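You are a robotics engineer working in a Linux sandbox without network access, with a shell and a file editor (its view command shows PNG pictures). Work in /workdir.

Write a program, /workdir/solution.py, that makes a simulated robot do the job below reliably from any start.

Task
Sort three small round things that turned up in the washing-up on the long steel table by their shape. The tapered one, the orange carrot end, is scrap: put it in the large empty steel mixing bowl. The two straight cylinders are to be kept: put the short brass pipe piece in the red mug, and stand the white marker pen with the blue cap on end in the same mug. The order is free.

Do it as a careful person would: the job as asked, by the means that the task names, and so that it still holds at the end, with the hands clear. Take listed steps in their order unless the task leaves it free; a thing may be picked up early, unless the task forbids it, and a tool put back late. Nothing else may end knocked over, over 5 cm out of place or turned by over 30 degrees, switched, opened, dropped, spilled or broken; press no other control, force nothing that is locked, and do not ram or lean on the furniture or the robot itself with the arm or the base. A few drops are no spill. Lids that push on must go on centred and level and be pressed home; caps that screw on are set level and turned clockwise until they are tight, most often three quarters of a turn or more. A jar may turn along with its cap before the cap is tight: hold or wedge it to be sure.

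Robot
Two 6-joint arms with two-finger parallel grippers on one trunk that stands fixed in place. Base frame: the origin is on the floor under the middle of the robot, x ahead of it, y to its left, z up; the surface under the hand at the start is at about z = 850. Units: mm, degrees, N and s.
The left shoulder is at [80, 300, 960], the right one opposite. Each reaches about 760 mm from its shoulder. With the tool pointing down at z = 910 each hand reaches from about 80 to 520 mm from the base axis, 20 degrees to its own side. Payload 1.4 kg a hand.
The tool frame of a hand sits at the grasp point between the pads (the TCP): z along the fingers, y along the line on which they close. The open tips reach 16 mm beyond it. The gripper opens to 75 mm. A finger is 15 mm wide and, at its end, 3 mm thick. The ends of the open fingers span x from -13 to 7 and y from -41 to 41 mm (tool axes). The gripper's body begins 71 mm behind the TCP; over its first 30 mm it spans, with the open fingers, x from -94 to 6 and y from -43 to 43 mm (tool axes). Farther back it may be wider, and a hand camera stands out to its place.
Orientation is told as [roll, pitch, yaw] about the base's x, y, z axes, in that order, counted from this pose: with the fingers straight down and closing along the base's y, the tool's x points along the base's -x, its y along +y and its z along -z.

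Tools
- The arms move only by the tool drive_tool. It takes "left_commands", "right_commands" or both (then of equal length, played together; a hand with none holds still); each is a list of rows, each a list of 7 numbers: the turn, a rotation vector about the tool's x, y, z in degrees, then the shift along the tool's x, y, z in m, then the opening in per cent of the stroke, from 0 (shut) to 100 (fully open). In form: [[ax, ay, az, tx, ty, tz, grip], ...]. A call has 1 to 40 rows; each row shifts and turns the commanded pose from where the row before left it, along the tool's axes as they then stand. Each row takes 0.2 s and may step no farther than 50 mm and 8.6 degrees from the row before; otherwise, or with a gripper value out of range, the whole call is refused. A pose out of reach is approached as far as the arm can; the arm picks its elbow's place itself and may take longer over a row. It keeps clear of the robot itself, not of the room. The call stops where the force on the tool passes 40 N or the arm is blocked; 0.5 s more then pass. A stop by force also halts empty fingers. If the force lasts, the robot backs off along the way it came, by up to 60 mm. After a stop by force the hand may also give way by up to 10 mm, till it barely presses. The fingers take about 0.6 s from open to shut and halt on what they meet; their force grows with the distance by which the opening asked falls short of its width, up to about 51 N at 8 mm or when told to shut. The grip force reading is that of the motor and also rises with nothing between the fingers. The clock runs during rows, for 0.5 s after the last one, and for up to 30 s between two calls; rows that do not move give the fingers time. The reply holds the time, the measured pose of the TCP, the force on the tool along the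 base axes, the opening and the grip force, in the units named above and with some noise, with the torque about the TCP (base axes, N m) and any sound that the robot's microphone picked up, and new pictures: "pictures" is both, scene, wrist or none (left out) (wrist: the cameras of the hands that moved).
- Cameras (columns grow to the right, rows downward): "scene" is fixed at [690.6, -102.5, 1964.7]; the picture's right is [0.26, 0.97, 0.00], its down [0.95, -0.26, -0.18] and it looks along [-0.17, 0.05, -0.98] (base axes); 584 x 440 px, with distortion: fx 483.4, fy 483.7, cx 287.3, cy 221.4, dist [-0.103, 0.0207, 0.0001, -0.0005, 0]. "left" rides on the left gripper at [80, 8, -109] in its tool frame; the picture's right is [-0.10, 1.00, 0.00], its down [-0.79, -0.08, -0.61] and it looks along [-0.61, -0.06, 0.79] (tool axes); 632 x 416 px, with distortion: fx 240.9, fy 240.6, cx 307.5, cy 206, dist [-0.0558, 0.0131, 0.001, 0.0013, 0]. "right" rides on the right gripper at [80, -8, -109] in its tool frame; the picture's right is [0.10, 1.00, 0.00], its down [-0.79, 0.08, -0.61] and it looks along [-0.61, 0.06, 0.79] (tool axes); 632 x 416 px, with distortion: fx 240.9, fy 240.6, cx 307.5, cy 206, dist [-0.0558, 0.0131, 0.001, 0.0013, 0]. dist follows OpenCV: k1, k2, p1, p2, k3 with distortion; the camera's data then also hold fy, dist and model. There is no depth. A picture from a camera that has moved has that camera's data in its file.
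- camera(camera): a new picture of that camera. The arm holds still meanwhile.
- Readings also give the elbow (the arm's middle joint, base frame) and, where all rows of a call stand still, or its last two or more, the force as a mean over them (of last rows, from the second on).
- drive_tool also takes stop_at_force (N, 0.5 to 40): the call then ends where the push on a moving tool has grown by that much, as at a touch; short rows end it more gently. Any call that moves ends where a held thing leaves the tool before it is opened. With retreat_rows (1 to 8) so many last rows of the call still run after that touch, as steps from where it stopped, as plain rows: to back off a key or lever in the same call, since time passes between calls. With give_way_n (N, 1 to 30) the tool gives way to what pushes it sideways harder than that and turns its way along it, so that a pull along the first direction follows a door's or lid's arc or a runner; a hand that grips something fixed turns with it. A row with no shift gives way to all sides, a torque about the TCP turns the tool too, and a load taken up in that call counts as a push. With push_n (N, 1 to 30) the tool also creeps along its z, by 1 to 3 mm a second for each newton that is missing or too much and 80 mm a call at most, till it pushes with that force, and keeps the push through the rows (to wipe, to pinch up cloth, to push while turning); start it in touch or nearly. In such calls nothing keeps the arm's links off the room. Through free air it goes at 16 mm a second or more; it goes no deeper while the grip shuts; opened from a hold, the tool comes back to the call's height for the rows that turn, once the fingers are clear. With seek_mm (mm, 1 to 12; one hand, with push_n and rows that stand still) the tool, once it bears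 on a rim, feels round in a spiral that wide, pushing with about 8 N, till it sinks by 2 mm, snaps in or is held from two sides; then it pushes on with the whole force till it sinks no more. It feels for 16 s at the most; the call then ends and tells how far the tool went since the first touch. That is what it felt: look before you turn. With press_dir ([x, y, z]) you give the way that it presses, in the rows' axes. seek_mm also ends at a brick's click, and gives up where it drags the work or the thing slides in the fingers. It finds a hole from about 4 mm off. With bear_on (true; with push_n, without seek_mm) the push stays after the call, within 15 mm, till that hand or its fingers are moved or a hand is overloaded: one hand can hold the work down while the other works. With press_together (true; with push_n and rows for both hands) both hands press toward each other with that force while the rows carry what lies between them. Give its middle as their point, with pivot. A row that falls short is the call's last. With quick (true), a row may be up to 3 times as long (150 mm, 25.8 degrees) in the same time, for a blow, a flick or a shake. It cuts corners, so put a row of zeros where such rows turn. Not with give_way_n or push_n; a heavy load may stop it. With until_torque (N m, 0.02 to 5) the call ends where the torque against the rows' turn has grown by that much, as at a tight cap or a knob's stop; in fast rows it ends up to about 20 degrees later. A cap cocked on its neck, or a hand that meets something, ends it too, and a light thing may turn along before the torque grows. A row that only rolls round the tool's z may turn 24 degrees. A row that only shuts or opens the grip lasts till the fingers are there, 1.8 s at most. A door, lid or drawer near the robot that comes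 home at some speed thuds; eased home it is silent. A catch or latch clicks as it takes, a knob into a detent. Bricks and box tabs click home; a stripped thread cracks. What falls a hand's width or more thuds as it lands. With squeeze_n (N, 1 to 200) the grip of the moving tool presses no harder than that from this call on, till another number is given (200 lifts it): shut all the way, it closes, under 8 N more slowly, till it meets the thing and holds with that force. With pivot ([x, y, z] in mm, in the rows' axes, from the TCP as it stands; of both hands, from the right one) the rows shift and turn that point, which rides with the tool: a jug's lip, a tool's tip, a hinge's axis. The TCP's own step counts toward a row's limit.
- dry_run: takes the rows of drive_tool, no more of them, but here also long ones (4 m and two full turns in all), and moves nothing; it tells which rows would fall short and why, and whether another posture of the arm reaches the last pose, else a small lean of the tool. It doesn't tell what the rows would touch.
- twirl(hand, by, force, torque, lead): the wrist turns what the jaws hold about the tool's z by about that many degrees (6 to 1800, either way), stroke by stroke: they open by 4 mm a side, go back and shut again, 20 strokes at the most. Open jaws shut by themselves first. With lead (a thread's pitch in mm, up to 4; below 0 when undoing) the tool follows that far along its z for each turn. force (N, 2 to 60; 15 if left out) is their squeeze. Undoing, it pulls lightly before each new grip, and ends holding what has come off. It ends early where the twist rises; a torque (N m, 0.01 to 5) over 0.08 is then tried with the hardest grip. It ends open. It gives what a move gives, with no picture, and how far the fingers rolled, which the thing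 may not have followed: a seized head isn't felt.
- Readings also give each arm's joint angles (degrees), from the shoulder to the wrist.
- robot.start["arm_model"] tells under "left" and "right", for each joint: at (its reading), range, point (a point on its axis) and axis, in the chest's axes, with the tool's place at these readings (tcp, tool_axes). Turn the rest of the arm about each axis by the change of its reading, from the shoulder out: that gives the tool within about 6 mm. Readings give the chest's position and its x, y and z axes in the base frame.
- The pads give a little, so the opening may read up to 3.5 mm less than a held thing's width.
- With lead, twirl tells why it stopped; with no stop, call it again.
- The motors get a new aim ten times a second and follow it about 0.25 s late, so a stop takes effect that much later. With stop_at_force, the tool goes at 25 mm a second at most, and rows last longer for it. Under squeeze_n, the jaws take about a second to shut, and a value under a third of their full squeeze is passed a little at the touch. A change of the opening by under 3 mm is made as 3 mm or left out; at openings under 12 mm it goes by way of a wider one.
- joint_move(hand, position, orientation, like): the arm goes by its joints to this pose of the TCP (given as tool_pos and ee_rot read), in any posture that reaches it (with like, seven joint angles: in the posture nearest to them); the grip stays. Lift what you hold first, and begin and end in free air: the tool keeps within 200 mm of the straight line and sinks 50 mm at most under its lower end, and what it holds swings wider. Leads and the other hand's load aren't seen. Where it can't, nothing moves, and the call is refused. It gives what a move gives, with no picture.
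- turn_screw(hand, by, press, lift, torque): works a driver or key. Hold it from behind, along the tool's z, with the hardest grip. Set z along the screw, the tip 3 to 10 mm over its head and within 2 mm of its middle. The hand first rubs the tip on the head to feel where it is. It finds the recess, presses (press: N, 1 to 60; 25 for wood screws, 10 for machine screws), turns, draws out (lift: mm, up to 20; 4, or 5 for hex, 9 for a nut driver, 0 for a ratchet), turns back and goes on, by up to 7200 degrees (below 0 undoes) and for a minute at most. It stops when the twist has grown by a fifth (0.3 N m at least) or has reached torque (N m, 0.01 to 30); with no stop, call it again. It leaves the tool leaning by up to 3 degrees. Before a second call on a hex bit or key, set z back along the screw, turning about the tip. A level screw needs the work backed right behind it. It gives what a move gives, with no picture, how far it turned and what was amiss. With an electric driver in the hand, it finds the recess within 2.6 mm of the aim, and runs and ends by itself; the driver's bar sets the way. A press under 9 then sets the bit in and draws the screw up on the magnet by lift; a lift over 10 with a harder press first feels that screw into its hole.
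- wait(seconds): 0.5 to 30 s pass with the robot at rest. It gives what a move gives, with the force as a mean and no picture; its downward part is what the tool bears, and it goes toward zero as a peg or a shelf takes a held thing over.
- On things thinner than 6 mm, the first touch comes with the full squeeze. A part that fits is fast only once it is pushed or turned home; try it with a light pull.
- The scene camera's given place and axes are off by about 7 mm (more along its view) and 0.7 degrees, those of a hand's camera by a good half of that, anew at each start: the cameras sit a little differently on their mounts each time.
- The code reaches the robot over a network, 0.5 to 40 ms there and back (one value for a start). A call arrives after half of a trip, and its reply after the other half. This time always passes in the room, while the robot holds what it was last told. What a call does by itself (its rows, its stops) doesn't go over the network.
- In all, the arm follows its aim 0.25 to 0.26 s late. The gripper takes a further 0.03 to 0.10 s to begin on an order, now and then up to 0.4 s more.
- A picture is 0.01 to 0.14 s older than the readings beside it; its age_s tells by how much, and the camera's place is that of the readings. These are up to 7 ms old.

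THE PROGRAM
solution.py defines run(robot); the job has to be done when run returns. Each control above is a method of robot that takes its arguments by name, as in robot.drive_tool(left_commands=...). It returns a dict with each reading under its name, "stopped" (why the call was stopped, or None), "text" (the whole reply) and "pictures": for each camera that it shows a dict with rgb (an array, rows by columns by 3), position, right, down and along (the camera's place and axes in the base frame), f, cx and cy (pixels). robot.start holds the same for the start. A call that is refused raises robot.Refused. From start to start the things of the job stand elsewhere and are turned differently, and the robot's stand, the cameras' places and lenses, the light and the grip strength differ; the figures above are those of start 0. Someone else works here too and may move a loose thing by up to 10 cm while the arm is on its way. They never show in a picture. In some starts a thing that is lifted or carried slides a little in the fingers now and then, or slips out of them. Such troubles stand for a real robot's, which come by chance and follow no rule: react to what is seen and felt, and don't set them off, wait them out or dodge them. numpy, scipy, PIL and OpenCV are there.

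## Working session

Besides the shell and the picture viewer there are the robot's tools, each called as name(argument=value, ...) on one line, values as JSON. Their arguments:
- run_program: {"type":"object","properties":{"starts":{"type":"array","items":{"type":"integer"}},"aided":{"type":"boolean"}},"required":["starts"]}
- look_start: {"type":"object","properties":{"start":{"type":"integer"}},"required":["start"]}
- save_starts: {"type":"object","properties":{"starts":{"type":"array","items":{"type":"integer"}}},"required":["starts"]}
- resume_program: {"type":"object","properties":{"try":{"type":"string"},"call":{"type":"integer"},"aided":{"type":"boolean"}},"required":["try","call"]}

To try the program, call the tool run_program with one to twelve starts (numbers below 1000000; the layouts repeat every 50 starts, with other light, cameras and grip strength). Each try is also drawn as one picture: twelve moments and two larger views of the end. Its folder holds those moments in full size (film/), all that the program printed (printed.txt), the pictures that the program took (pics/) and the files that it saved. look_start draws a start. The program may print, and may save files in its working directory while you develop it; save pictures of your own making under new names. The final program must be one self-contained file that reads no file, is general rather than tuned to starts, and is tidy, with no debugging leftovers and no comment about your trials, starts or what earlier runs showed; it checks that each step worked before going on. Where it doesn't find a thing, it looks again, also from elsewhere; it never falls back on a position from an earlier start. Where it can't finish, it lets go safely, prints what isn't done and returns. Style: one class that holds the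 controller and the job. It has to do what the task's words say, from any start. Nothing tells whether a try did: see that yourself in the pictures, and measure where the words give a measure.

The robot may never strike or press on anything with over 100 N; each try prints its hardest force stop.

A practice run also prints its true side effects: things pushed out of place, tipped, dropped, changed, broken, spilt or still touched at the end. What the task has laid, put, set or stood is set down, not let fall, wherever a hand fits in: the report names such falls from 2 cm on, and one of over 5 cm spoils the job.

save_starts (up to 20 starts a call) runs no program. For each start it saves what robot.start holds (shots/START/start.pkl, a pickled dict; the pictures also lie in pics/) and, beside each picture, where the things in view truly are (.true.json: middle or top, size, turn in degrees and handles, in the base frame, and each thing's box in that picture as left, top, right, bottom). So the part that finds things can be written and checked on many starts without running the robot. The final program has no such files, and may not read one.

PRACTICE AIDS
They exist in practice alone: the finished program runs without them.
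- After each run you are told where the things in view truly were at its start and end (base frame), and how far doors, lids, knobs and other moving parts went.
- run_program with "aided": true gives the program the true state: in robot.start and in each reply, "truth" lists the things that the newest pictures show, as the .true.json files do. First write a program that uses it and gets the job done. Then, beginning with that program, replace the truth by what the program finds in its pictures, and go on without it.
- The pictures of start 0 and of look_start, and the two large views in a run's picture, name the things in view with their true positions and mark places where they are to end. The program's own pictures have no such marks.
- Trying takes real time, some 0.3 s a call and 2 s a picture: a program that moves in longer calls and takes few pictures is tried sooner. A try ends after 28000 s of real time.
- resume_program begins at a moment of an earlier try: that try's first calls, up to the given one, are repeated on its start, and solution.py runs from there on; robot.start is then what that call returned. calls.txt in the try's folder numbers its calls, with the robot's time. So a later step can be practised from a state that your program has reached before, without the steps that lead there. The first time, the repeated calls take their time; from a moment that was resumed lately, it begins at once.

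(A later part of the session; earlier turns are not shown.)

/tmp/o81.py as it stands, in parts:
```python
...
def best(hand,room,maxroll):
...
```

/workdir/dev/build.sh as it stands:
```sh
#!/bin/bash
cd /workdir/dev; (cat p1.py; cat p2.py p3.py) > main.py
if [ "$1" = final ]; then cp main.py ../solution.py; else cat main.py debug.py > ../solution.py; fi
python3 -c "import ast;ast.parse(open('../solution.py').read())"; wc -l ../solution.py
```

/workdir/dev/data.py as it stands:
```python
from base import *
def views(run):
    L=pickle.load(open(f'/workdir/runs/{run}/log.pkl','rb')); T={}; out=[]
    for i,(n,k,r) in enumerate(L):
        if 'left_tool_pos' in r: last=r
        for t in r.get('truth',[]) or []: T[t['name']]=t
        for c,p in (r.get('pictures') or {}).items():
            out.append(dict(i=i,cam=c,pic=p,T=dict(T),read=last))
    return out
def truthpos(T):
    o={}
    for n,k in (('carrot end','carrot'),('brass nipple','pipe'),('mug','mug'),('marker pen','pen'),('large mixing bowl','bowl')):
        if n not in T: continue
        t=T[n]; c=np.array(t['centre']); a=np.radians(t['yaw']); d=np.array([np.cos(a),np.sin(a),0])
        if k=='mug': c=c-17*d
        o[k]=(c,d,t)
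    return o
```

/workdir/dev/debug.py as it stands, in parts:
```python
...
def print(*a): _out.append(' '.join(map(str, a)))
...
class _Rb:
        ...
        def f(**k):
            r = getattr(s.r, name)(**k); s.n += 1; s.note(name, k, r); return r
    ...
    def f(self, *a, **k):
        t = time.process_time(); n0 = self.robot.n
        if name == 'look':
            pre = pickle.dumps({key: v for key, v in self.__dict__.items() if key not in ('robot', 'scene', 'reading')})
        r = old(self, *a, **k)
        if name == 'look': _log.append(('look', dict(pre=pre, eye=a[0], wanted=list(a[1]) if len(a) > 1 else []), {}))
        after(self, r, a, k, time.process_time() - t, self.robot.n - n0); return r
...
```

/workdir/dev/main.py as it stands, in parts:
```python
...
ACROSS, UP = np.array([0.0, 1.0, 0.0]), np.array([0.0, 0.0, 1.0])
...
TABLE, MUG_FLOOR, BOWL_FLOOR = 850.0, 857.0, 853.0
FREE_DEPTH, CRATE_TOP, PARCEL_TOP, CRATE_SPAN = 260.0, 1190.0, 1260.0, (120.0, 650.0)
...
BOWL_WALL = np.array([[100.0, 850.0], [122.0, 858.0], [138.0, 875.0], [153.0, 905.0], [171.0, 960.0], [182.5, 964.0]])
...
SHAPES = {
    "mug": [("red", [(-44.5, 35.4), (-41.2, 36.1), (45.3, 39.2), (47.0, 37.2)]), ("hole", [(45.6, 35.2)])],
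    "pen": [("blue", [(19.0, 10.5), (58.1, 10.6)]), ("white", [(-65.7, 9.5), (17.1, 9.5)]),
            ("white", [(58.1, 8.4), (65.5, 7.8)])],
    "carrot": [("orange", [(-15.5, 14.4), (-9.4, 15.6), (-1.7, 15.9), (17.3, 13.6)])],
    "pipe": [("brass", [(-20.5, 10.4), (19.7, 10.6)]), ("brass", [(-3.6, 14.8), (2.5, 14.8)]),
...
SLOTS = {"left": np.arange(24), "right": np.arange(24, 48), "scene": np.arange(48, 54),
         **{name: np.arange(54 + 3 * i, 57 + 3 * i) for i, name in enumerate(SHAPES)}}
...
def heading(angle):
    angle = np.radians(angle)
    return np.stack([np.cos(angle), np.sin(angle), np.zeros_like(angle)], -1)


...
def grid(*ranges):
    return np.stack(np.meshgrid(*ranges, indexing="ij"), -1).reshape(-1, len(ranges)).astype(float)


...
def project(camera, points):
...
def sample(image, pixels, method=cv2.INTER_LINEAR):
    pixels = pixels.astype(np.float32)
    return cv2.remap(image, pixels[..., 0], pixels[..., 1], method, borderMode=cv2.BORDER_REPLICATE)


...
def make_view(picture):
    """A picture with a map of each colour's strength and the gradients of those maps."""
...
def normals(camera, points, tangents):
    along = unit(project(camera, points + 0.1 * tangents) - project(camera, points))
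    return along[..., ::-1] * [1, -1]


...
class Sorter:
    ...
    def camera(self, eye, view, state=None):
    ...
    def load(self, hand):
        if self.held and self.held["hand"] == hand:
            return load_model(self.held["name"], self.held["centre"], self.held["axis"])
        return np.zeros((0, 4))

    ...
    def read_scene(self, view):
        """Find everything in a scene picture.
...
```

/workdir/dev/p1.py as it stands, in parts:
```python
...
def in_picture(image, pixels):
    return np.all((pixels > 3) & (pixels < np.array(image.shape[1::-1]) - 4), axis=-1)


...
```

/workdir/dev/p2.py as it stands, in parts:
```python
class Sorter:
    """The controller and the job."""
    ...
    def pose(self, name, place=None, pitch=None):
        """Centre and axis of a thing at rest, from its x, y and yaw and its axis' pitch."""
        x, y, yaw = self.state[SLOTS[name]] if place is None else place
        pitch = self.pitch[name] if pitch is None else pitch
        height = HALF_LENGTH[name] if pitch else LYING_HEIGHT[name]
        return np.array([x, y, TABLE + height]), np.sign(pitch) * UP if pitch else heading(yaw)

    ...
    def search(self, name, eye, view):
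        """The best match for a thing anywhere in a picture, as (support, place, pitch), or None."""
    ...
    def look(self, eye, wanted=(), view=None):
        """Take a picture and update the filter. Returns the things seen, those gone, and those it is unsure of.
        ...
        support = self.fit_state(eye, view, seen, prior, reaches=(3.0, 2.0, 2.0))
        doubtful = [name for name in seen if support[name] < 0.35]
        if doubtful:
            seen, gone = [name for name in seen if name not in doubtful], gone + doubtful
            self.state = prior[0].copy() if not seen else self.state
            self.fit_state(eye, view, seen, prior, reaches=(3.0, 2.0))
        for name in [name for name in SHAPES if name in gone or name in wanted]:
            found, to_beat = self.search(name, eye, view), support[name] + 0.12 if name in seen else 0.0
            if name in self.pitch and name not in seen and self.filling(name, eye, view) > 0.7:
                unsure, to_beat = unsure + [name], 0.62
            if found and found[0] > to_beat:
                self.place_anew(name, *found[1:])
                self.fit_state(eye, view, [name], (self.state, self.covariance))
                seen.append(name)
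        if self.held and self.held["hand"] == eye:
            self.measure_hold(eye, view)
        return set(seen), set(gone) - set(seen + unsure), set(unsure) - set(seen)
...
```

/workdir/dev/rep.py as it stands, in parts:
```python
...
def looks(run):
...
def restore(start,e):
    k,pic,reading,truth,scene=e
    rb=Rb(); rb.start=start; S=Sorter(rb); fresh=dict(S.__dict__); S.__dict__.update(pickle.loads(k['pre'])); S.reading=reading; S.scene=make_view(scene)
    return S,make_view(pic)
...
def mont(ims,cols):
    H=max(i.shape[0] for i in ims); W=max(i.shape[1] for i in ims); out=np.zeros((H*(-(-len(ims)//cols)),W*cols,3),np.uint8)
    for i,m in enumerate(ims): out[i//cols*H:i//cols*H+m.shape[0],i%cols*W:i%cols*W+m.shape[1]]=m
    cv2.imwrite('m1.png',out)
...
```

```bash
cd /workdir/dev && sed -i 's/self.filling(name, eye, view) > 0.7:/self.filling(name, eye, view) > 0.5:/' p2.py && ./build.sh && cat > tread.py <<'EOF'
import pickle,json,os,time,sys,numpy as np
exec(open('main.py').read())
from data import truthpos
np.set_printoptions(precision=0,suppress=True,linewidth=200)
class Rb: pass
part=int(sys.argv[1]); ss=list(map(int,sys.argv[2:])) or sorted(map(int,os.listdir('../shots')))[part::2]
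for s in ss:
    st=pickle.load(open(f'../shots/{s}/start.pkl','rb')); rb=Rb(); rb.start=st; S=Sorter(rb)
    T=truthpos({t['name']:t for c in ('left','right','scene') for t in json.load(open(f'../shots/{s}/pics/000_{c}.true.json'))['things']})
    S.read_scene(make_view(st['pictures']['scene']))
    eb=S.bowl-T['bowl'][0][:2]; cam=np.array(st['pictures']['scene']['position'])
    line=f"{s} camx-front={cam[0]-S.front:.0f} bowl{eb} front={S.front-(S.bowl[0]-108):.0f}"; bad=abs(S.front-(S.bowl[0]-108))>12 or np.abs(eb).max()>30
    for n in SHAPES:
        if n not in S.pitch: line+=f" {n}:MISSING"; bad=True; continue
        if n not in T: line+=f" {n}:notruth"; continue
        e=S.pose(n)[0][:2]-T[n][0][:2]-eb; line+=f" {n}{e}"
        if np.abs(e).max()>15: bad=True
        if n!='pen' and not S.pitch[n]: line+='(LYING)'; bad=True
        if n=='pen':
            d=(S.state[SLOTS[n]][2]-T[n][2]['yaw']+180)%360-180; line+=f" yaw{d:.0f}"; bad|=abs(d)>10
    d=(S.handle-T['mug'][2]['yaw']+180)%360-180; line+=f" handle{d:.0f} in_mug={list(S.in_mug)}"; bad|=abs(d)>20
    print(('BAD ' if bad else 'ok  ')+line,flush=True)
EOF
(python3 tread.py 0 > a.txt 2>&1 &) ; python3 tread.py 1 > b.txt 2>&1; sleep 10; cat a.txt b.txt | grep -v '^ok'; cat a.txt b.txt | grep -c '^ok'
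```

```text
1767 ../solution.py
BAD 106 camx-front=117 bowl[-14.   5.] front=-14 mug[-12.  -2.] pen[-17.  -2.] yaw-1 carrot[-10.  -4.] pipe[-11.  -3.] handle-2 in_mug=[]
BAD 169 camx-front=230 bowl[25.  4.] front=-18 mug[-8. -0.] pen[-7.  2.] yaw1 carrot[-4. -1.] pipe[-5. -1.] handle1 in_mug=[]
BAD 185 camx-front=117 bowl[-12.   3.] front=-4 mug[-1. -3.] pen:MISSING carrot[-2. -2.] pipe[-1. -2.] handle-2 in_mug=[]
BAD 189 camx-front=144 bowl[-8.  6.] front=-14 mug[-10.  -4.] pen[-12.  -6.] yaw1 carrot[-12.  -4.] pipe[-9. -5.] handle-1 in_mug=[]
BAD 205 camx-front=189 bowl[-2.  6.] front=-14 mug[-13.  -6.] pen[-16.  -7.] yaw0 carrot[-12.  -7.] pipe[-13.  -7.] handle0 in_mug=[]
BAD 129 camx-front=23 bowl[ 12. -12.] front=-6 mug[-4. -0.] pen:MISSING carrot[-3. -2.] pipe[-6. -1.] handle-1 in_mug=[]
BAD 164 camx-front=-56 bowl[1. 7.] front=-14 mug[-3. -0.] pen[-5. -0.] yaw2 carrot[-2.  0.] pipe[-2. -1.] handle2 in_mug=[]
BAD 184 camx-front=-44 bowl[-17.  -9.] front=-24 mug[3. 2.] pen[1. 3.] yaw1 carrot[3. 2.] pipe[4. 2.] handle-1 in_mug=[]
109
```

```bash
cd /workdir/dev && cat > /tmp/v1.py <<'EOF'
import pickle,json,os,time,sys,numpy as np
exec(open('main.py').read())
from data import truthpos
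class Rb: pass
ims=[]
for s in map(int,sys.argv[1:]):
    st=pickle.load(open(f'../shots/{s}/start.pkl','rb')); rb=Rb(); rb.start=st; S=Sorter(rb)
    v=make_view(st['pictures']['scene']); S.read_scene(v)
    im=cv2.resize(st['pictures']['scene']['rgb'],None,fx=2,fy=2,interpolation=cv2.INTER_CUBIC)
    cam=S.camera('scene',v)
    def dots(P,c):
        for p in project(cam,P): cv2.circle(im,(int(p[0]*2+.5),int(p[1]*2+.5)),1,c,-1)
    dots(grid([S.front],np.arange(-400,600,20),[TABLE]),(0,255,0))
    dots(grid([S.front+FREE_DEPTH],np.arange(-400,600,20),[TABLE]),(255,255,0))
    dots(np.r_[S.bowl,BOWL_WALL[-1,1]]+BOWL_WALL[-1,0]*heading(np.arange(0,360,10.)),(255,0,255))
    c=project(cam,np.array([S.front+100,50,TABLE]))*2
    x0=int(np.clip(c[0]-400,0,im.shape[1]-800)); y0=int(np.clip(c[1]-250,0,im.shape[0]-500))
    im=im[y0:y0+500,x0:x0+800].copy(); cv2.putText(im,str(s),(5,20),0,0.7,(255,255,0),2); ims.append(im)
while len(ims)%2: ims.append(ims[0]*0)
cv2.imwrite('m1.png',np.vstack([np.hstack(ims[i:i+2]) for i in range(0,len(ims),2)])[...,::-1])
EOF
PYTHONPATH=.:$PYTHONPATH python3 /tmp/v1.py 185 129 184 169
```

```text
(no output)
```

View /workdir/dev/m1.png

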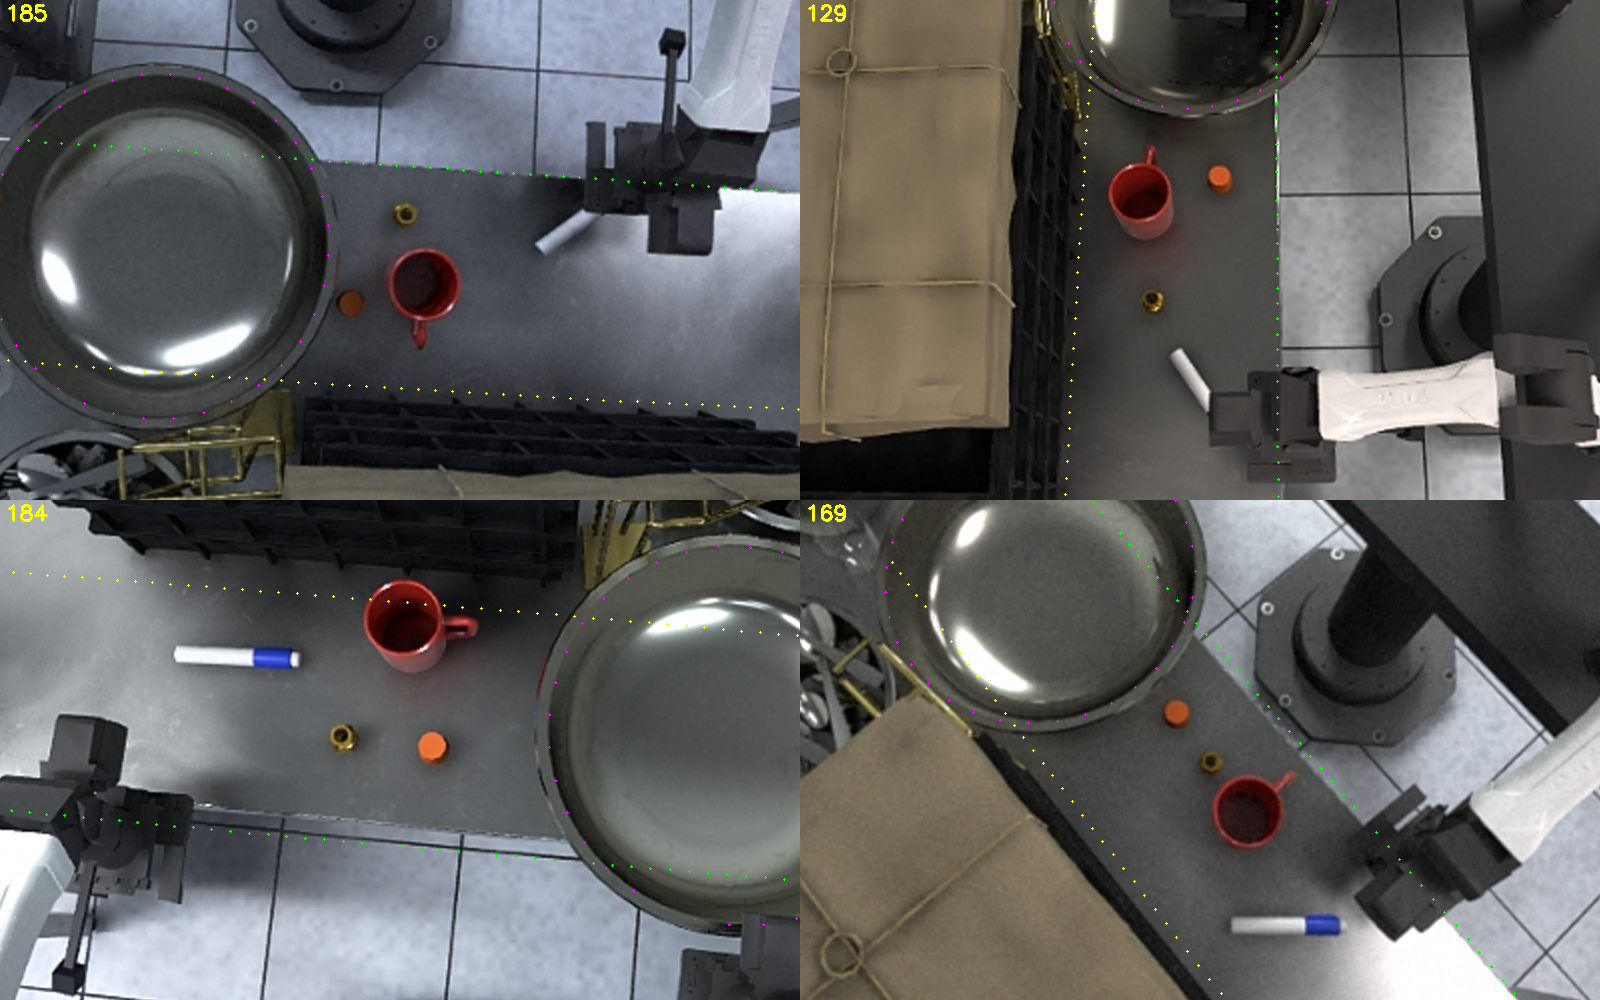

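```bash
cd /workdir/dev && cat a.txt b.txt | python3 -c "
import sys,re,numpy as np
E=[];F=[]
for l in sys.stdin:
    m=re.search(r'mug\[\s*(\S+)\s+(\S+?)\s*\]',l); f=re.search(r'front=(\S+) mug',l)
    E.append([int(l.split()[1]),float(m[1]),float(m[2]),float(f[1])])
E=np.array(E); print(E[:,1:].mean(0),E[:,1:].std(0)); 
print(E[np.argsort(-np.hypot(E[:,1],E[:,2]))[:14]])
print(np.percentile(E[:,3],[0,5,25,50,75,95,100]))
"; PYTHONPATH=.:$PYTHONPATH python3 /tmp/v1.py 106 189 205 164
```

```text
[-1.75213675  0.09401709 -3.12820513] [3.16202354 2.8673908  5.43105735]
[[205. -13.  -6. -14.]
 [106. -12.  -2. -14.]
 [134. -10.  -6. -12.]
 [189. -10.  -4. -14.]
 [183.  -3. -10.  -4.]
 [116.  -9.   3. -10.]
 [100.  -7.   5. -10.]
 [178.  -8.   2. -12.]
 [188.  -4.  -7.  -4.]
 [103.  -4.   7.  -8.]
 [ 26.  -7.  -4.  -8.]
 [169.  -8.  -0. -18.]
 [138.  -7.  -3.  -6.]
 [206.  -2.   7.  -8.]]
[-24.  -12.4  -6.   -2.    0.    4.   12. ]
```

View /workdir/dev/m1.png

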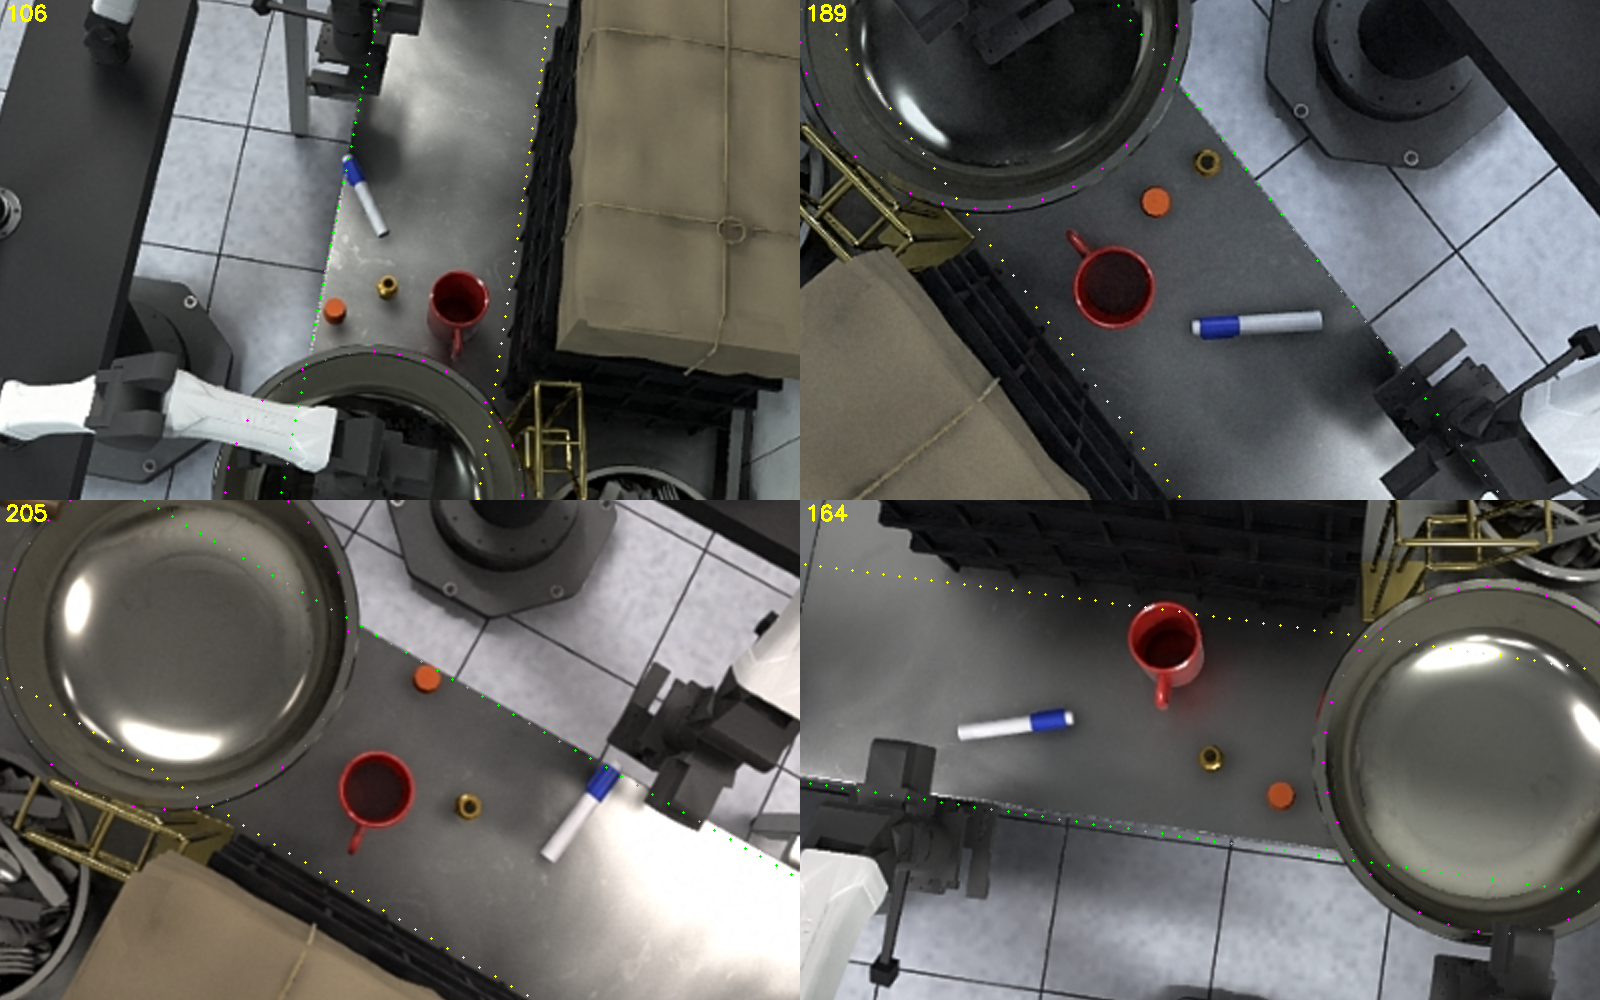

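```bash
cd /workdir/dev && cat > tbowl3.py <<'EOF'
import pickle,json,os,time,sys,numpy as np
exec(open('main.py').read())
from data import truthpos
np.set_printoptions(precision=1,suppress=True,linewidth=200)
class Rb: pass
D=[]
err={}
import re
for l in open('a.txt').readlines()+open('b.txt').readlines():
    m=re.search(r'mug\[\s*(\S+)\s+(\S+?)\s*\]',l); b=re.search(r'bowl\[\s*(\S+)\s+(\S+?)\s*\]',l)
    err[int(l.split()[1])]=np.array([float(m[1])+float(b[1]),float(m[2])+float(b[2])])
prof=[];maps={}
R=np.arange(160,200.1,1.0)
for s in sorted(err):
    st=pickle.load(open(f'../shots/{s}/start.pkl','rb'))
    T=truthpos({t['name']:t for c in ('left','right','scene') for t in json.load(open(f'../shots/{s}/pics/000_{c}.true.json'))['things']})
    v=make_view(st['pictures']['scene']); cam=v['camera']; circle=heading(np.arange(0.,360.,5.))
    mid=np.r_[T['bowl'][0][:2]+err[s],964.]
    off=grid(np.arange(-20,21),np.arange(-20,21),[0]); M=[]
    outward=normals(cam,mid+182*circle,np.cross(UP,circle))
    for r in R:
        slope=sample(v['slopes']['dark'],project(cam,(mid+off)[:,None]+r*circle))
        across,along=(np.abs((slope*w).sum(-1)) for w in (outward,outward[:,::-1]*[1,-1]))
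        fall=np.maximum(across-4*along,0); M.append((fall/(fall+3)).mean(1))
    maps[s]=np.array(M,np.float32)
pickle.dump((R,off,maps),open('/tmp/bm.pkl','wb'))
print(np.c_[R,100*np.mean([m[:,np.linalg.norm(off,axis=1)<3].max(1) for m in maps.values()],0)].T)
EOF
python3 tbowl3.py; cat > /tmp/b2.py <<'EOF'
import pickle,numpy as np
np.set_printoptions(precision=1,suppress=True,linewidth=200)
R,off,maps=pickle.load(open('/tmp/bm.pkl','rb')); R=list(R)
for rs in [(182,),(183,),(185,),(186,),(187,),(177,185),(176,186),(177,187),(178,186),(175,185),(177,181,185),(176,179,182,185,188),tuple(range(174,190)),tuple(range(178,190,2)),tuple(range(180,190,2))]:
    E=np.array([off[np.argmax(sum(m[R.index(r)] for r in rs))][:2] for m in maps.values()]); n=np.linalg.norm(E,axis=1)
    print(rs,E.mean(0),E.std(0),np.percentile(n,[50,90,97,100]))
EOF
python3 /tmp/b2.py
```

```text
[[160.  161.  162.  163.  164.  165.  166.  167.  168.  169.  170.  171.  172.  173.  174.  175.  176.  177.  178.  179.  180.  181.  182.  183.  184.  185.  186.  187.  188.  189.  190.  191.
  192.  193.  194.  195.  196.  197.  198.  199.  200. ]
 [ 22.3  21.7  21.2  20.9  20.6  20.2  20.   19.9  20.1  20.6  21.3  22.3  23.8  25.6  28.1  31.1  34.2  38.2  42.1  45.9  50.   53.4  55.1  54.9  52.9  49.5  45.7  42.4  40.3  39.   38.5  38.7
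   39.   38.9  37.8  36.3  34.   30.9  27.6  24.3  21.3]]
(182,) [1.4 0.1] [2.8 3. ] [ 3.2  6.4 10.3 13. ]
(183,) [ 1.7 -0.2] [3.3 3.1] [ 3.2  8.2 10.8 12.2]
(185,) [ 3.1 -0.4] [4.1 3.7] [ 5.1  9.9 11.  14. ]
(186,) [ 3.8 -0.5] [4.4 3.8] [ 6.3 10.  12.  12.4]
(187,) [ 4.4 -0.9] [4.8 3.6] [ 7.  10.6 11.7 13.3]
(177, 185) [3.4 0.8] [3.7 4.6] [ 6.7  9.5 10.2 12.1]
(176, 186) [4.5 1.3] [5.  4.9] [ 8.  11.1 12.5 26.2]
(177, 187) [4.2 1. ] [4.9 4.7] [ 7.3 10.6 11.9 26.2]
(178, 186) [3.6 0.8] [3.6 4.4] [ 6.4  9.1 10.6 13.9]
(175, 185) [3.9 1. ] [5.6 4.7] [ 8.1 11.1 13.  19.2]
(177, 181, 185) [1.6 0.7] [3.8 3.6] [ 4.1  8.2 11.  15.8]
(176, 179, 182, 185, 188) [3.4 0.7] [4.1 3.9] [ 5.8  9.3 10.2 13. ]
(174, 175, 176, 177, 178, 179, 180, 181, 182, 183, 184, 185, 186, 187, 188, 189) [3.8 1.1] [4.6 4. ] [ 6.4 10.1 11.6 24.8]
(178, 180, 182, 184, 186, 188) [2.5 0.4] [3.7 3.7] [ 5.   8.3 10.3 13.4]
(180, 182, 184, 186, 188) [ 2.6 -0. ] [3.4 3.4] [ 4.5  8.  10.4 12.6]
```

```bash
cd /workdir/dev && python3 -c "
import json
for s in (0,1,2,3,205,189):
    for t in json.load(open(f'../shots/{s}/pics/000_scene.true.json'))['things']:
        if 'bowl' in t['name']: print(t)
"; sed -i 's/^for rs in .*/for rs in [(182,),(182,192),(182,182,192),(183,193),(182,193),(182,191),(181,183,192),(182,182,182,192)]:/' /tmp/b2.py; python3 /tmp/b2.py
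cat > /tmp/v2.py <<'EOF'
import pickle,json,os,time,sys,numpy as np
exec(open('main.py').read())
from data import truthpos
ims=[]
for s,e in ((205,(-15,0)),(189,(-20,2))):
    st=pickle.load(open(f'../shots/{s}/start.pkl','rb'))
    T=truthpos({t['name']:t for c in ('left','right','scene') for t in json.load(open(f'../shots/{s}/pics/000_{c}.true.json'))['things']})
    v=make_view(st['pictures']['scene']); cam=v['camera']; K=4
    im=cv2.resize(st['pictures']['scene']['rgb'],None,fx=K,fy=K,interpolation=cv2.INTER_CUBIC)
    mid=np.r_[T['bowl'][0][:2]+e,964]
    for r,c in ((182.5,(255,0,255)),(192.5,(0,255,0))):
        for p in project(cam,mid+r*heading(np.arange(0,360,10.))): cv2.circle(im,(int((p[0]+.5)*K),int((p[1]+.5)*K)),1,c,-1)
    c=project(cam,mid)*K; x0=int(np.clip(c[0]-420,0,im.shape[1]-840)); y0=int(np.clip(c[1]-420,0,im.shape[0]-840))
    ims.append(im[y0:y0+840,x0:x0+840])
cv2.imwrite('m1.png',np.hstack(ims)[...,::-1])
EOF
PYTHONPATH=.:$PYTHONPATH python3 /tmp/v2.py
```

```text
{'name': 'large mixing bowl', 'centre': [558.0, -275.0, 908.0], 'size': [370.0, 370.0, 116.0], 'yaw': -90.0, 'tilt': 0, 'foot_top_z': [850.0, 966.0], 'box': [100, 181, 286, 369]}
{'name': 'large mixing bowl', 'centre': [558.0, -225.0, 908.0], 'size': [370.0, 370.0, 116.0], 'yaw': -90.0, 'tilt': 0, 'foot_top_z': [850.0, 966.0], 'box': [227, 211, 385, 369]}
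{'name': 'large mixing bowl', 'centre': [608.0, -275.0, 908.0], 'size': [370.0, 370.0, 116.0], 'yaw': -90.0, 'tilt': 0, 'foot_top_z': [850.0, 966.0], 'box': [264, 82, 427, 239]}
{'name': 'large mixing bowl', 'centre': [608.0, -325.0, 908.0], 'size': [370.0, 370.0, 116.0], 'yaw': -90.0, 'tilt': 0, 'foot_top_z': [850.0, 966.0], 'box': [312, 142, 503, 320]}
{'name': 'large mixing bowl', 'centre': [608.0, -225.0, 908.0], 'size': [370.0, 370.0, 116.0], 'yaw': -90.0, 'tilt': 0, 'foot_top_z': [850.0, 966.0], 'box': [115, 155, 299, 338]}
{'name': 'large mixing bowl', 'centre': [558.0, -275.0, 908.0], 'size': [370.0, 370.0, 116.0], 'yaw': -90.0, 'tilt': 0, 'foot_top_z': [850.0, 966.0], 'box': [124, 100, 323, 297]}
(182,) [1.4 0.1] [2.8 3. ] [ 3.2  6.4 10.3 13. ]
(182, 192) [0.3 0. ] [3.1 2.8] [ 3.2  6.4  9.3 12.2]
(182, 182, 192) [0.5 0. ] [2.9 2.9] [ 3.2  6.   8.4 13. ]
(183, 193) [ 0.1 -0.6] [2.8 2.4] [ 3.   5.9  8.2 10.8]
(182, 193) [ 0.  -0.1] [2.9 2.7] [ 2.8  5.9  8.2 11.2]
(182, 191) [ 1.1 -0.1] [3.6 3.1] [ 3.6  7.7  9.5 12.8]
(181, 183, 192) [0.5 0.1] [2.9 2.7] [ 3.   5.9  8.3 12.2]
(182, 182, 182, 192) [0.6 0. ] [2.8 2.8] [ 3.2  5.5  8.2 13. ]
```

View /workdir/dev/m1.png

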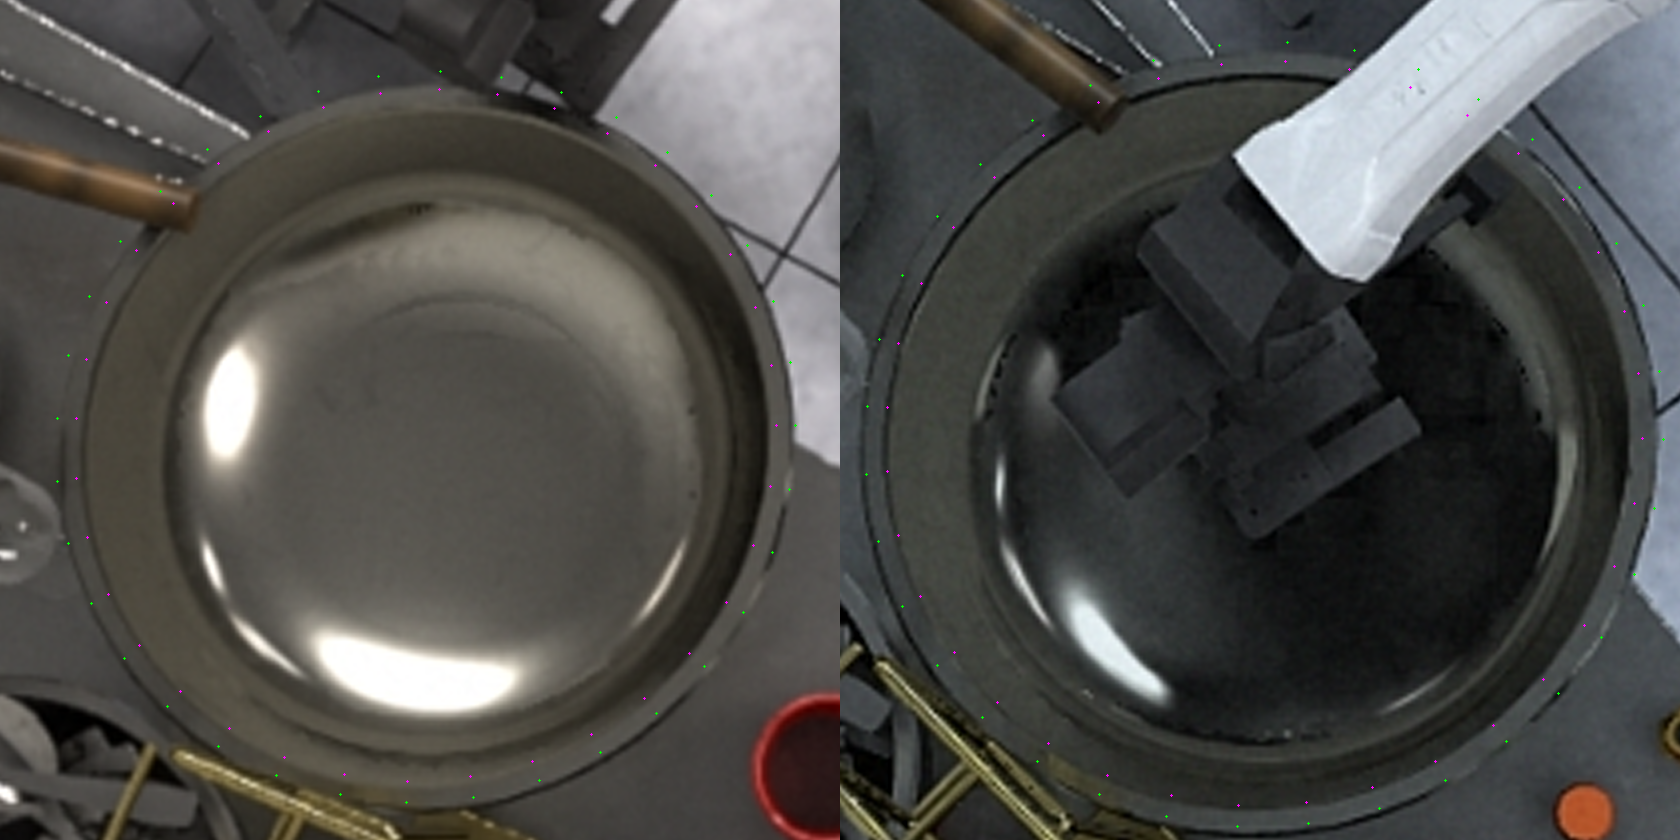

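```bash
cd /workdir/dev && cat rep.py; ls ../runs | tail -30
```

```text
import pickle,sys,numpy as np
exec(open('main.py').read())
np.set_printoptions(precision=1,suppress=True,linewidth=200)
class Rb: pass
def looks(run):
    L=pickle.load(open(f'../runs/{run}/log.pkl','rb')); n=-1; out={}; scene=None
    for name,k,r in L:
        if name=='look': out[n]=(k,pic.get(k['eye']),reading,truth,scene); continue
        n+=1
        if 'left_tool_pos' in r: reading=r
        if r.get('pictures'):
            pic=r['pictures']; truth={t['name']:t for t in r.get('truth') or []}; scene=pic.get('scene',scene)
    return L[0][2],out
def restore(start,e):
    k,pic,reading,truth,scene=e
    rb=Rb(); rb.start=start; S=Sorter(rb); fresh=dict(S.__dict__); S.__dict__.update(pickle.loads(k['pre'])); S.reading=reading; S.scene=make_view(scene)
    return S,make_view(pic)
def overlay(S,eye,view,sc=3,box=None,extra={}):
    im=cv2.resize(view['rgb'].clip(0,255).astype(np.uint8)[...,::-1],None,fx=sc,fy=sc,interpolation=cv2.INTER_CUBIC); cam=S.camera(eye,view)
    poses={n:S.pose(n) for n in S.pitch}
    poses.update(extra)
    if S.held and S.held['hand']==eye:
        m=S.mount[eye]; n=S.held['name']
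        for col,pts,o in S.unhidden(eye,view,m,n,outline(m,n,S.held['centre'],S.held['axis'])):
            for u in project(m,pts): cv2.circle(im,tuple(((u+.5)*sc).astype(int)),1,(0,0,255),-1)
    for n,p in poses.items():
        for col,pts,o in S.unhidden(eye,view,cam,n,outline(cam,n,*p)):
            for u in project(cam,pts): cv2.circle(im,tuple(((u+.5)*sc).astype(int)),1,(0,255,0),-1)
    if box is not None: x,y,w,h=[int(v*sc) for v in box]; im=im[max(y,0):max(y,0)+h,max(x,0):max(x,0)+w]
    return im
def mont(ims,cols):
    H=max(i.shape[0] for i in ims); W=max(i.shape[1] for i in ims); out=np.zeros((H*(-(-len(ims)//cols)),W*cols,3),np.uint8)
    for i,m in enumerate(ims): out[i//cols*H:i//cols*H+m.shape[0],i%cols*W:i%cols*W+m.shape[1]]=m
    cv2.imwrite('m1.png',out)
if __name__=='__main__':
    ims=[]; cache_={}
    for a in sys.argv[1:]:
        if '_' in a: run=a; start,E=looks(run); continue
        S,view=restore(start,E[int(a)]); k=E[int(a)][0]; r=S.look(k['eye'],k['wanted'],view); print(a,r,S.held and {x:S.held.get(x) for x in('centre','axis','support')})
        if k['eye']=='scene':
            u=project(S.camera('scene',view),S.pose('mug')[0] if 'mug' in S.pitch else np.array([S.front+100,50,850.])); im=overlay(S,'scene',view,4,(u[0]-70,u[1]-60,140,120))
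        else: im=overlay(S,k['eye'],view,1.2,(140,60,330,350))
        cv2.putText(im,a,(5,20),0,.7,(0,255,255),2); ims.append(im)
    mont(ims,3)
024_start69
024_start71
024_start72
024_start73
024_start74
024_start75
025_start31
025_start32
025_start33
025_start34
025_start35
025_start36
025_start37
025_start38
025_start39
027_start135
027_start35
027_start85
028_start133
028_start136
028_start78
028_start79
028_start81
028_start82
028_start83
028_start84
028_start86
028_start87
028_start88
028_start89
```

```bash
cd /workdir/dev && cat > /tmp/v3.py <<'EOF'
import sys
sys.argv=['x']
exec(open('rep.py').read().split("if __name__")[0])
ims=[]
for run in ('028_start82','028_start84','028_start87','028_start89'):
    start,E=looks(run); best=None
    for i,e in E.items():
        k=e[0]
        if k['eye']=='scene' or i<40: continue
        S,view=restore(start,e)
        if S.held or 'large mixing bowl' not in e[3]: continue
        cam=S.camera(k['eye'],view); d=np.linalg.norm(cam['position'][:2]-S.bowl)
        rim=np.r_[S.bowl,964]+185*heading(np.arange(0,360,5.)); n=(in_picture(view['rgb'],project(cam,rim))&(((rim-cam['position'])@cam['axes'])[:,2]>30)).sum()
        sc=-abs(cam['position'][2]-990)+n
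        if best is None or sc>best[0]: best=(sc,i)
    i=best[1]; e=E[i]; k=e[0]; S,view=restore(start,e); S.look(k['eye'],k['wanted'],view); cam=S.camera(k['eye'],view)
    T=e[3]; ref=[(S.pose(n)[0][:2]-np.array(T[t]['centre'][:2])) for n,t in (('carrot','carrot end'),('pipe','brass nipple'),('pen','marker pen')) if n in S.pitch and t in T]
    b=np.array(T['large mixing bowl']['centre'][:2])+np.mean(ref,0); print(run,i,k['eye'],cam['position'],ref,S.bowl-b)
    K=1.5; im=cv2.resize(view['rgb'].clip(0,255).astype(np.uint8)[...,::-1],None,fx=K,fy=K,interpolation=cv2.INTER_CUBIC)
    im=(255*(im/255.)**0.7).astype(np.uint8)
    for (r,z),c in [((184.6,964),(255,0,255)),((193,964),(0,255,0))]+[((r+2,z),(0,255,255)) for r,z in BOWL_WALL[:5]]:
        P=np.r_[b,z]+r*heading(np.arange(0,360,3.)); P=P[((P-cam['position'])@cam['axes'])[:,2]>30]
        for u in project(cam,P): cv2.circle(im,tuple(((u+.5)*K).astype(int)),1,c,-1)
    ims.append(im)
mont(ims,2)
EOF
PYTHONPATH=.:$PYTHONPATH python3 /tmp/v3.py
```

```text
028_start82 89 left [509.  331.7 979.9] [array([-2.2,  4.6]), array([-1.5,  6. ]), array([-3.4,  7. ])] [ 1.4 -0.8]
028_start84 93 left [555.9 285.8 964.5] [array([ 3.2, -3.2]), array([3.6, 0.5]), array([1.7, 0. ])] [ 0.1 -1.1]
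028_start87 93 left [412.9 184.8 985.1] [array([ 6.3, -2.6]), array([ 4.9, -1.4]), array([ 3.8, -0.8])] [1.  0.6]
028_start89 91 left [422.1 130.5 963.5] [array([8.8, 1.7]), array([4.3, 0.2]), array([ 2.1, -1.8])] [2. 5.]
```

View /workdir/dev/m1.png

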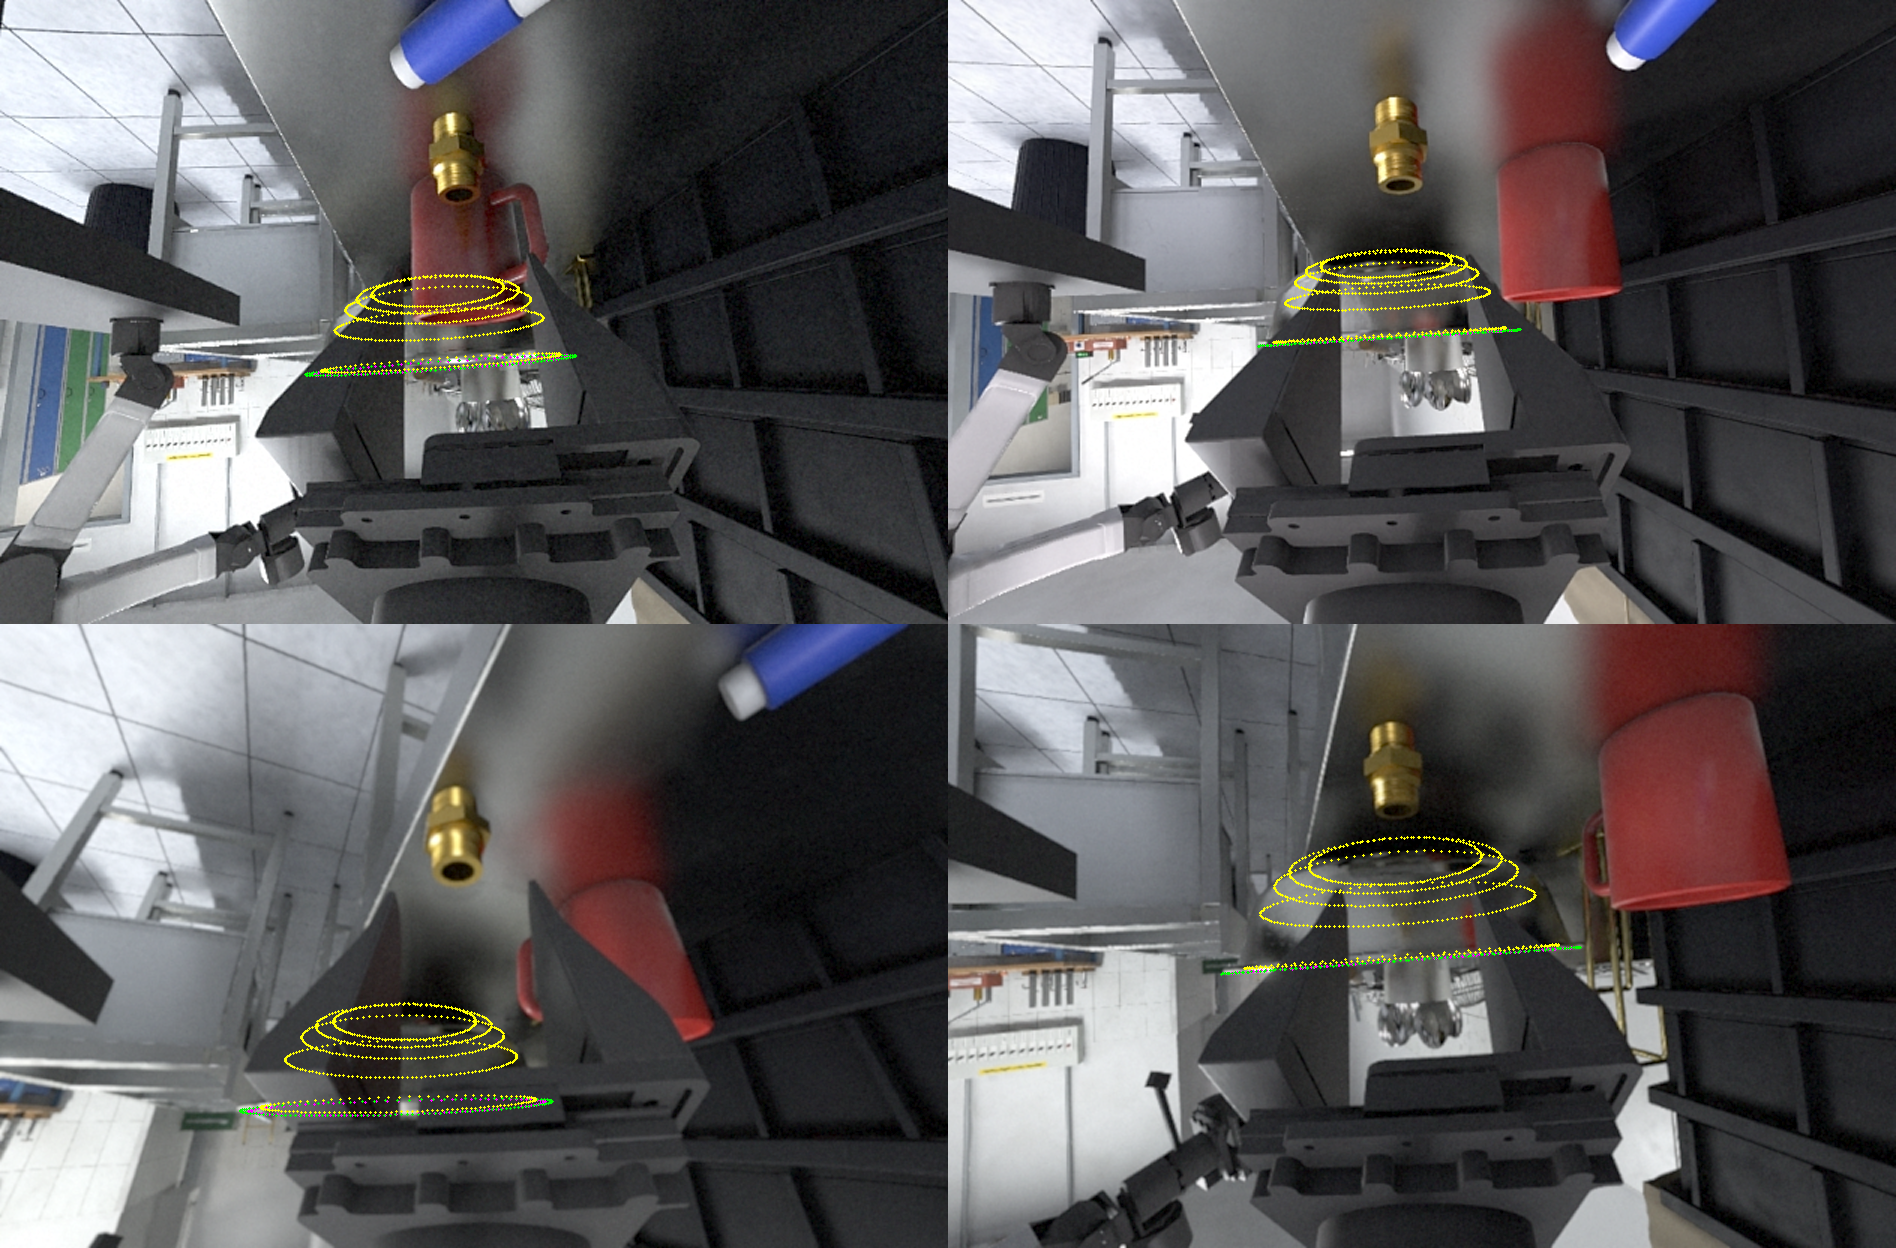

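```bash
cd /workdir/dev && sed -i "s/if k\['eye'\]=='scene' or i<40: continue/if k['eye']!='right' or i<20: continue/; s/sc=-abs(cam\['position'\]\[2\]-990)+n/sc=n-0.1*d/" /tmp/v3.py && sed -i "s/(in_picture(view\['rgb'\],project(cam,rim))&/(in_picture(view['rgb'][:250],project(cam,rim))\&/" /tmp/v3.py && PYTHONPATH=.:$PYTHONPATH python3 /tmp/v3.py
```

```text
028_start82 28 right [ 347.2  -64.4 1066.1] [array([-3.2,  9.4]), array([-3.3, 11.1]), array([-5.8, 14.2])] [-3.9  5.4]
028_start84 28 right [ 409.5  -95.3 1070.7] [array([5.8, 4.3]), array([6.1, 4.9]), array([4.8, 4.8])] [0.4 1.3]
028_start87 45 right [393.2  12.5 945.2] [array([ 5.3, -1.5]), array([ 5.5, -1.5]), array([ 4.2, -1.3])] [3.  0.4]
028_start89 45 right [383.7 -27.  963.6] [array([4.3, 1.5]), array([5.2, 0.7]), array([ 2.4, -1.4])] [4.  2.7]
```

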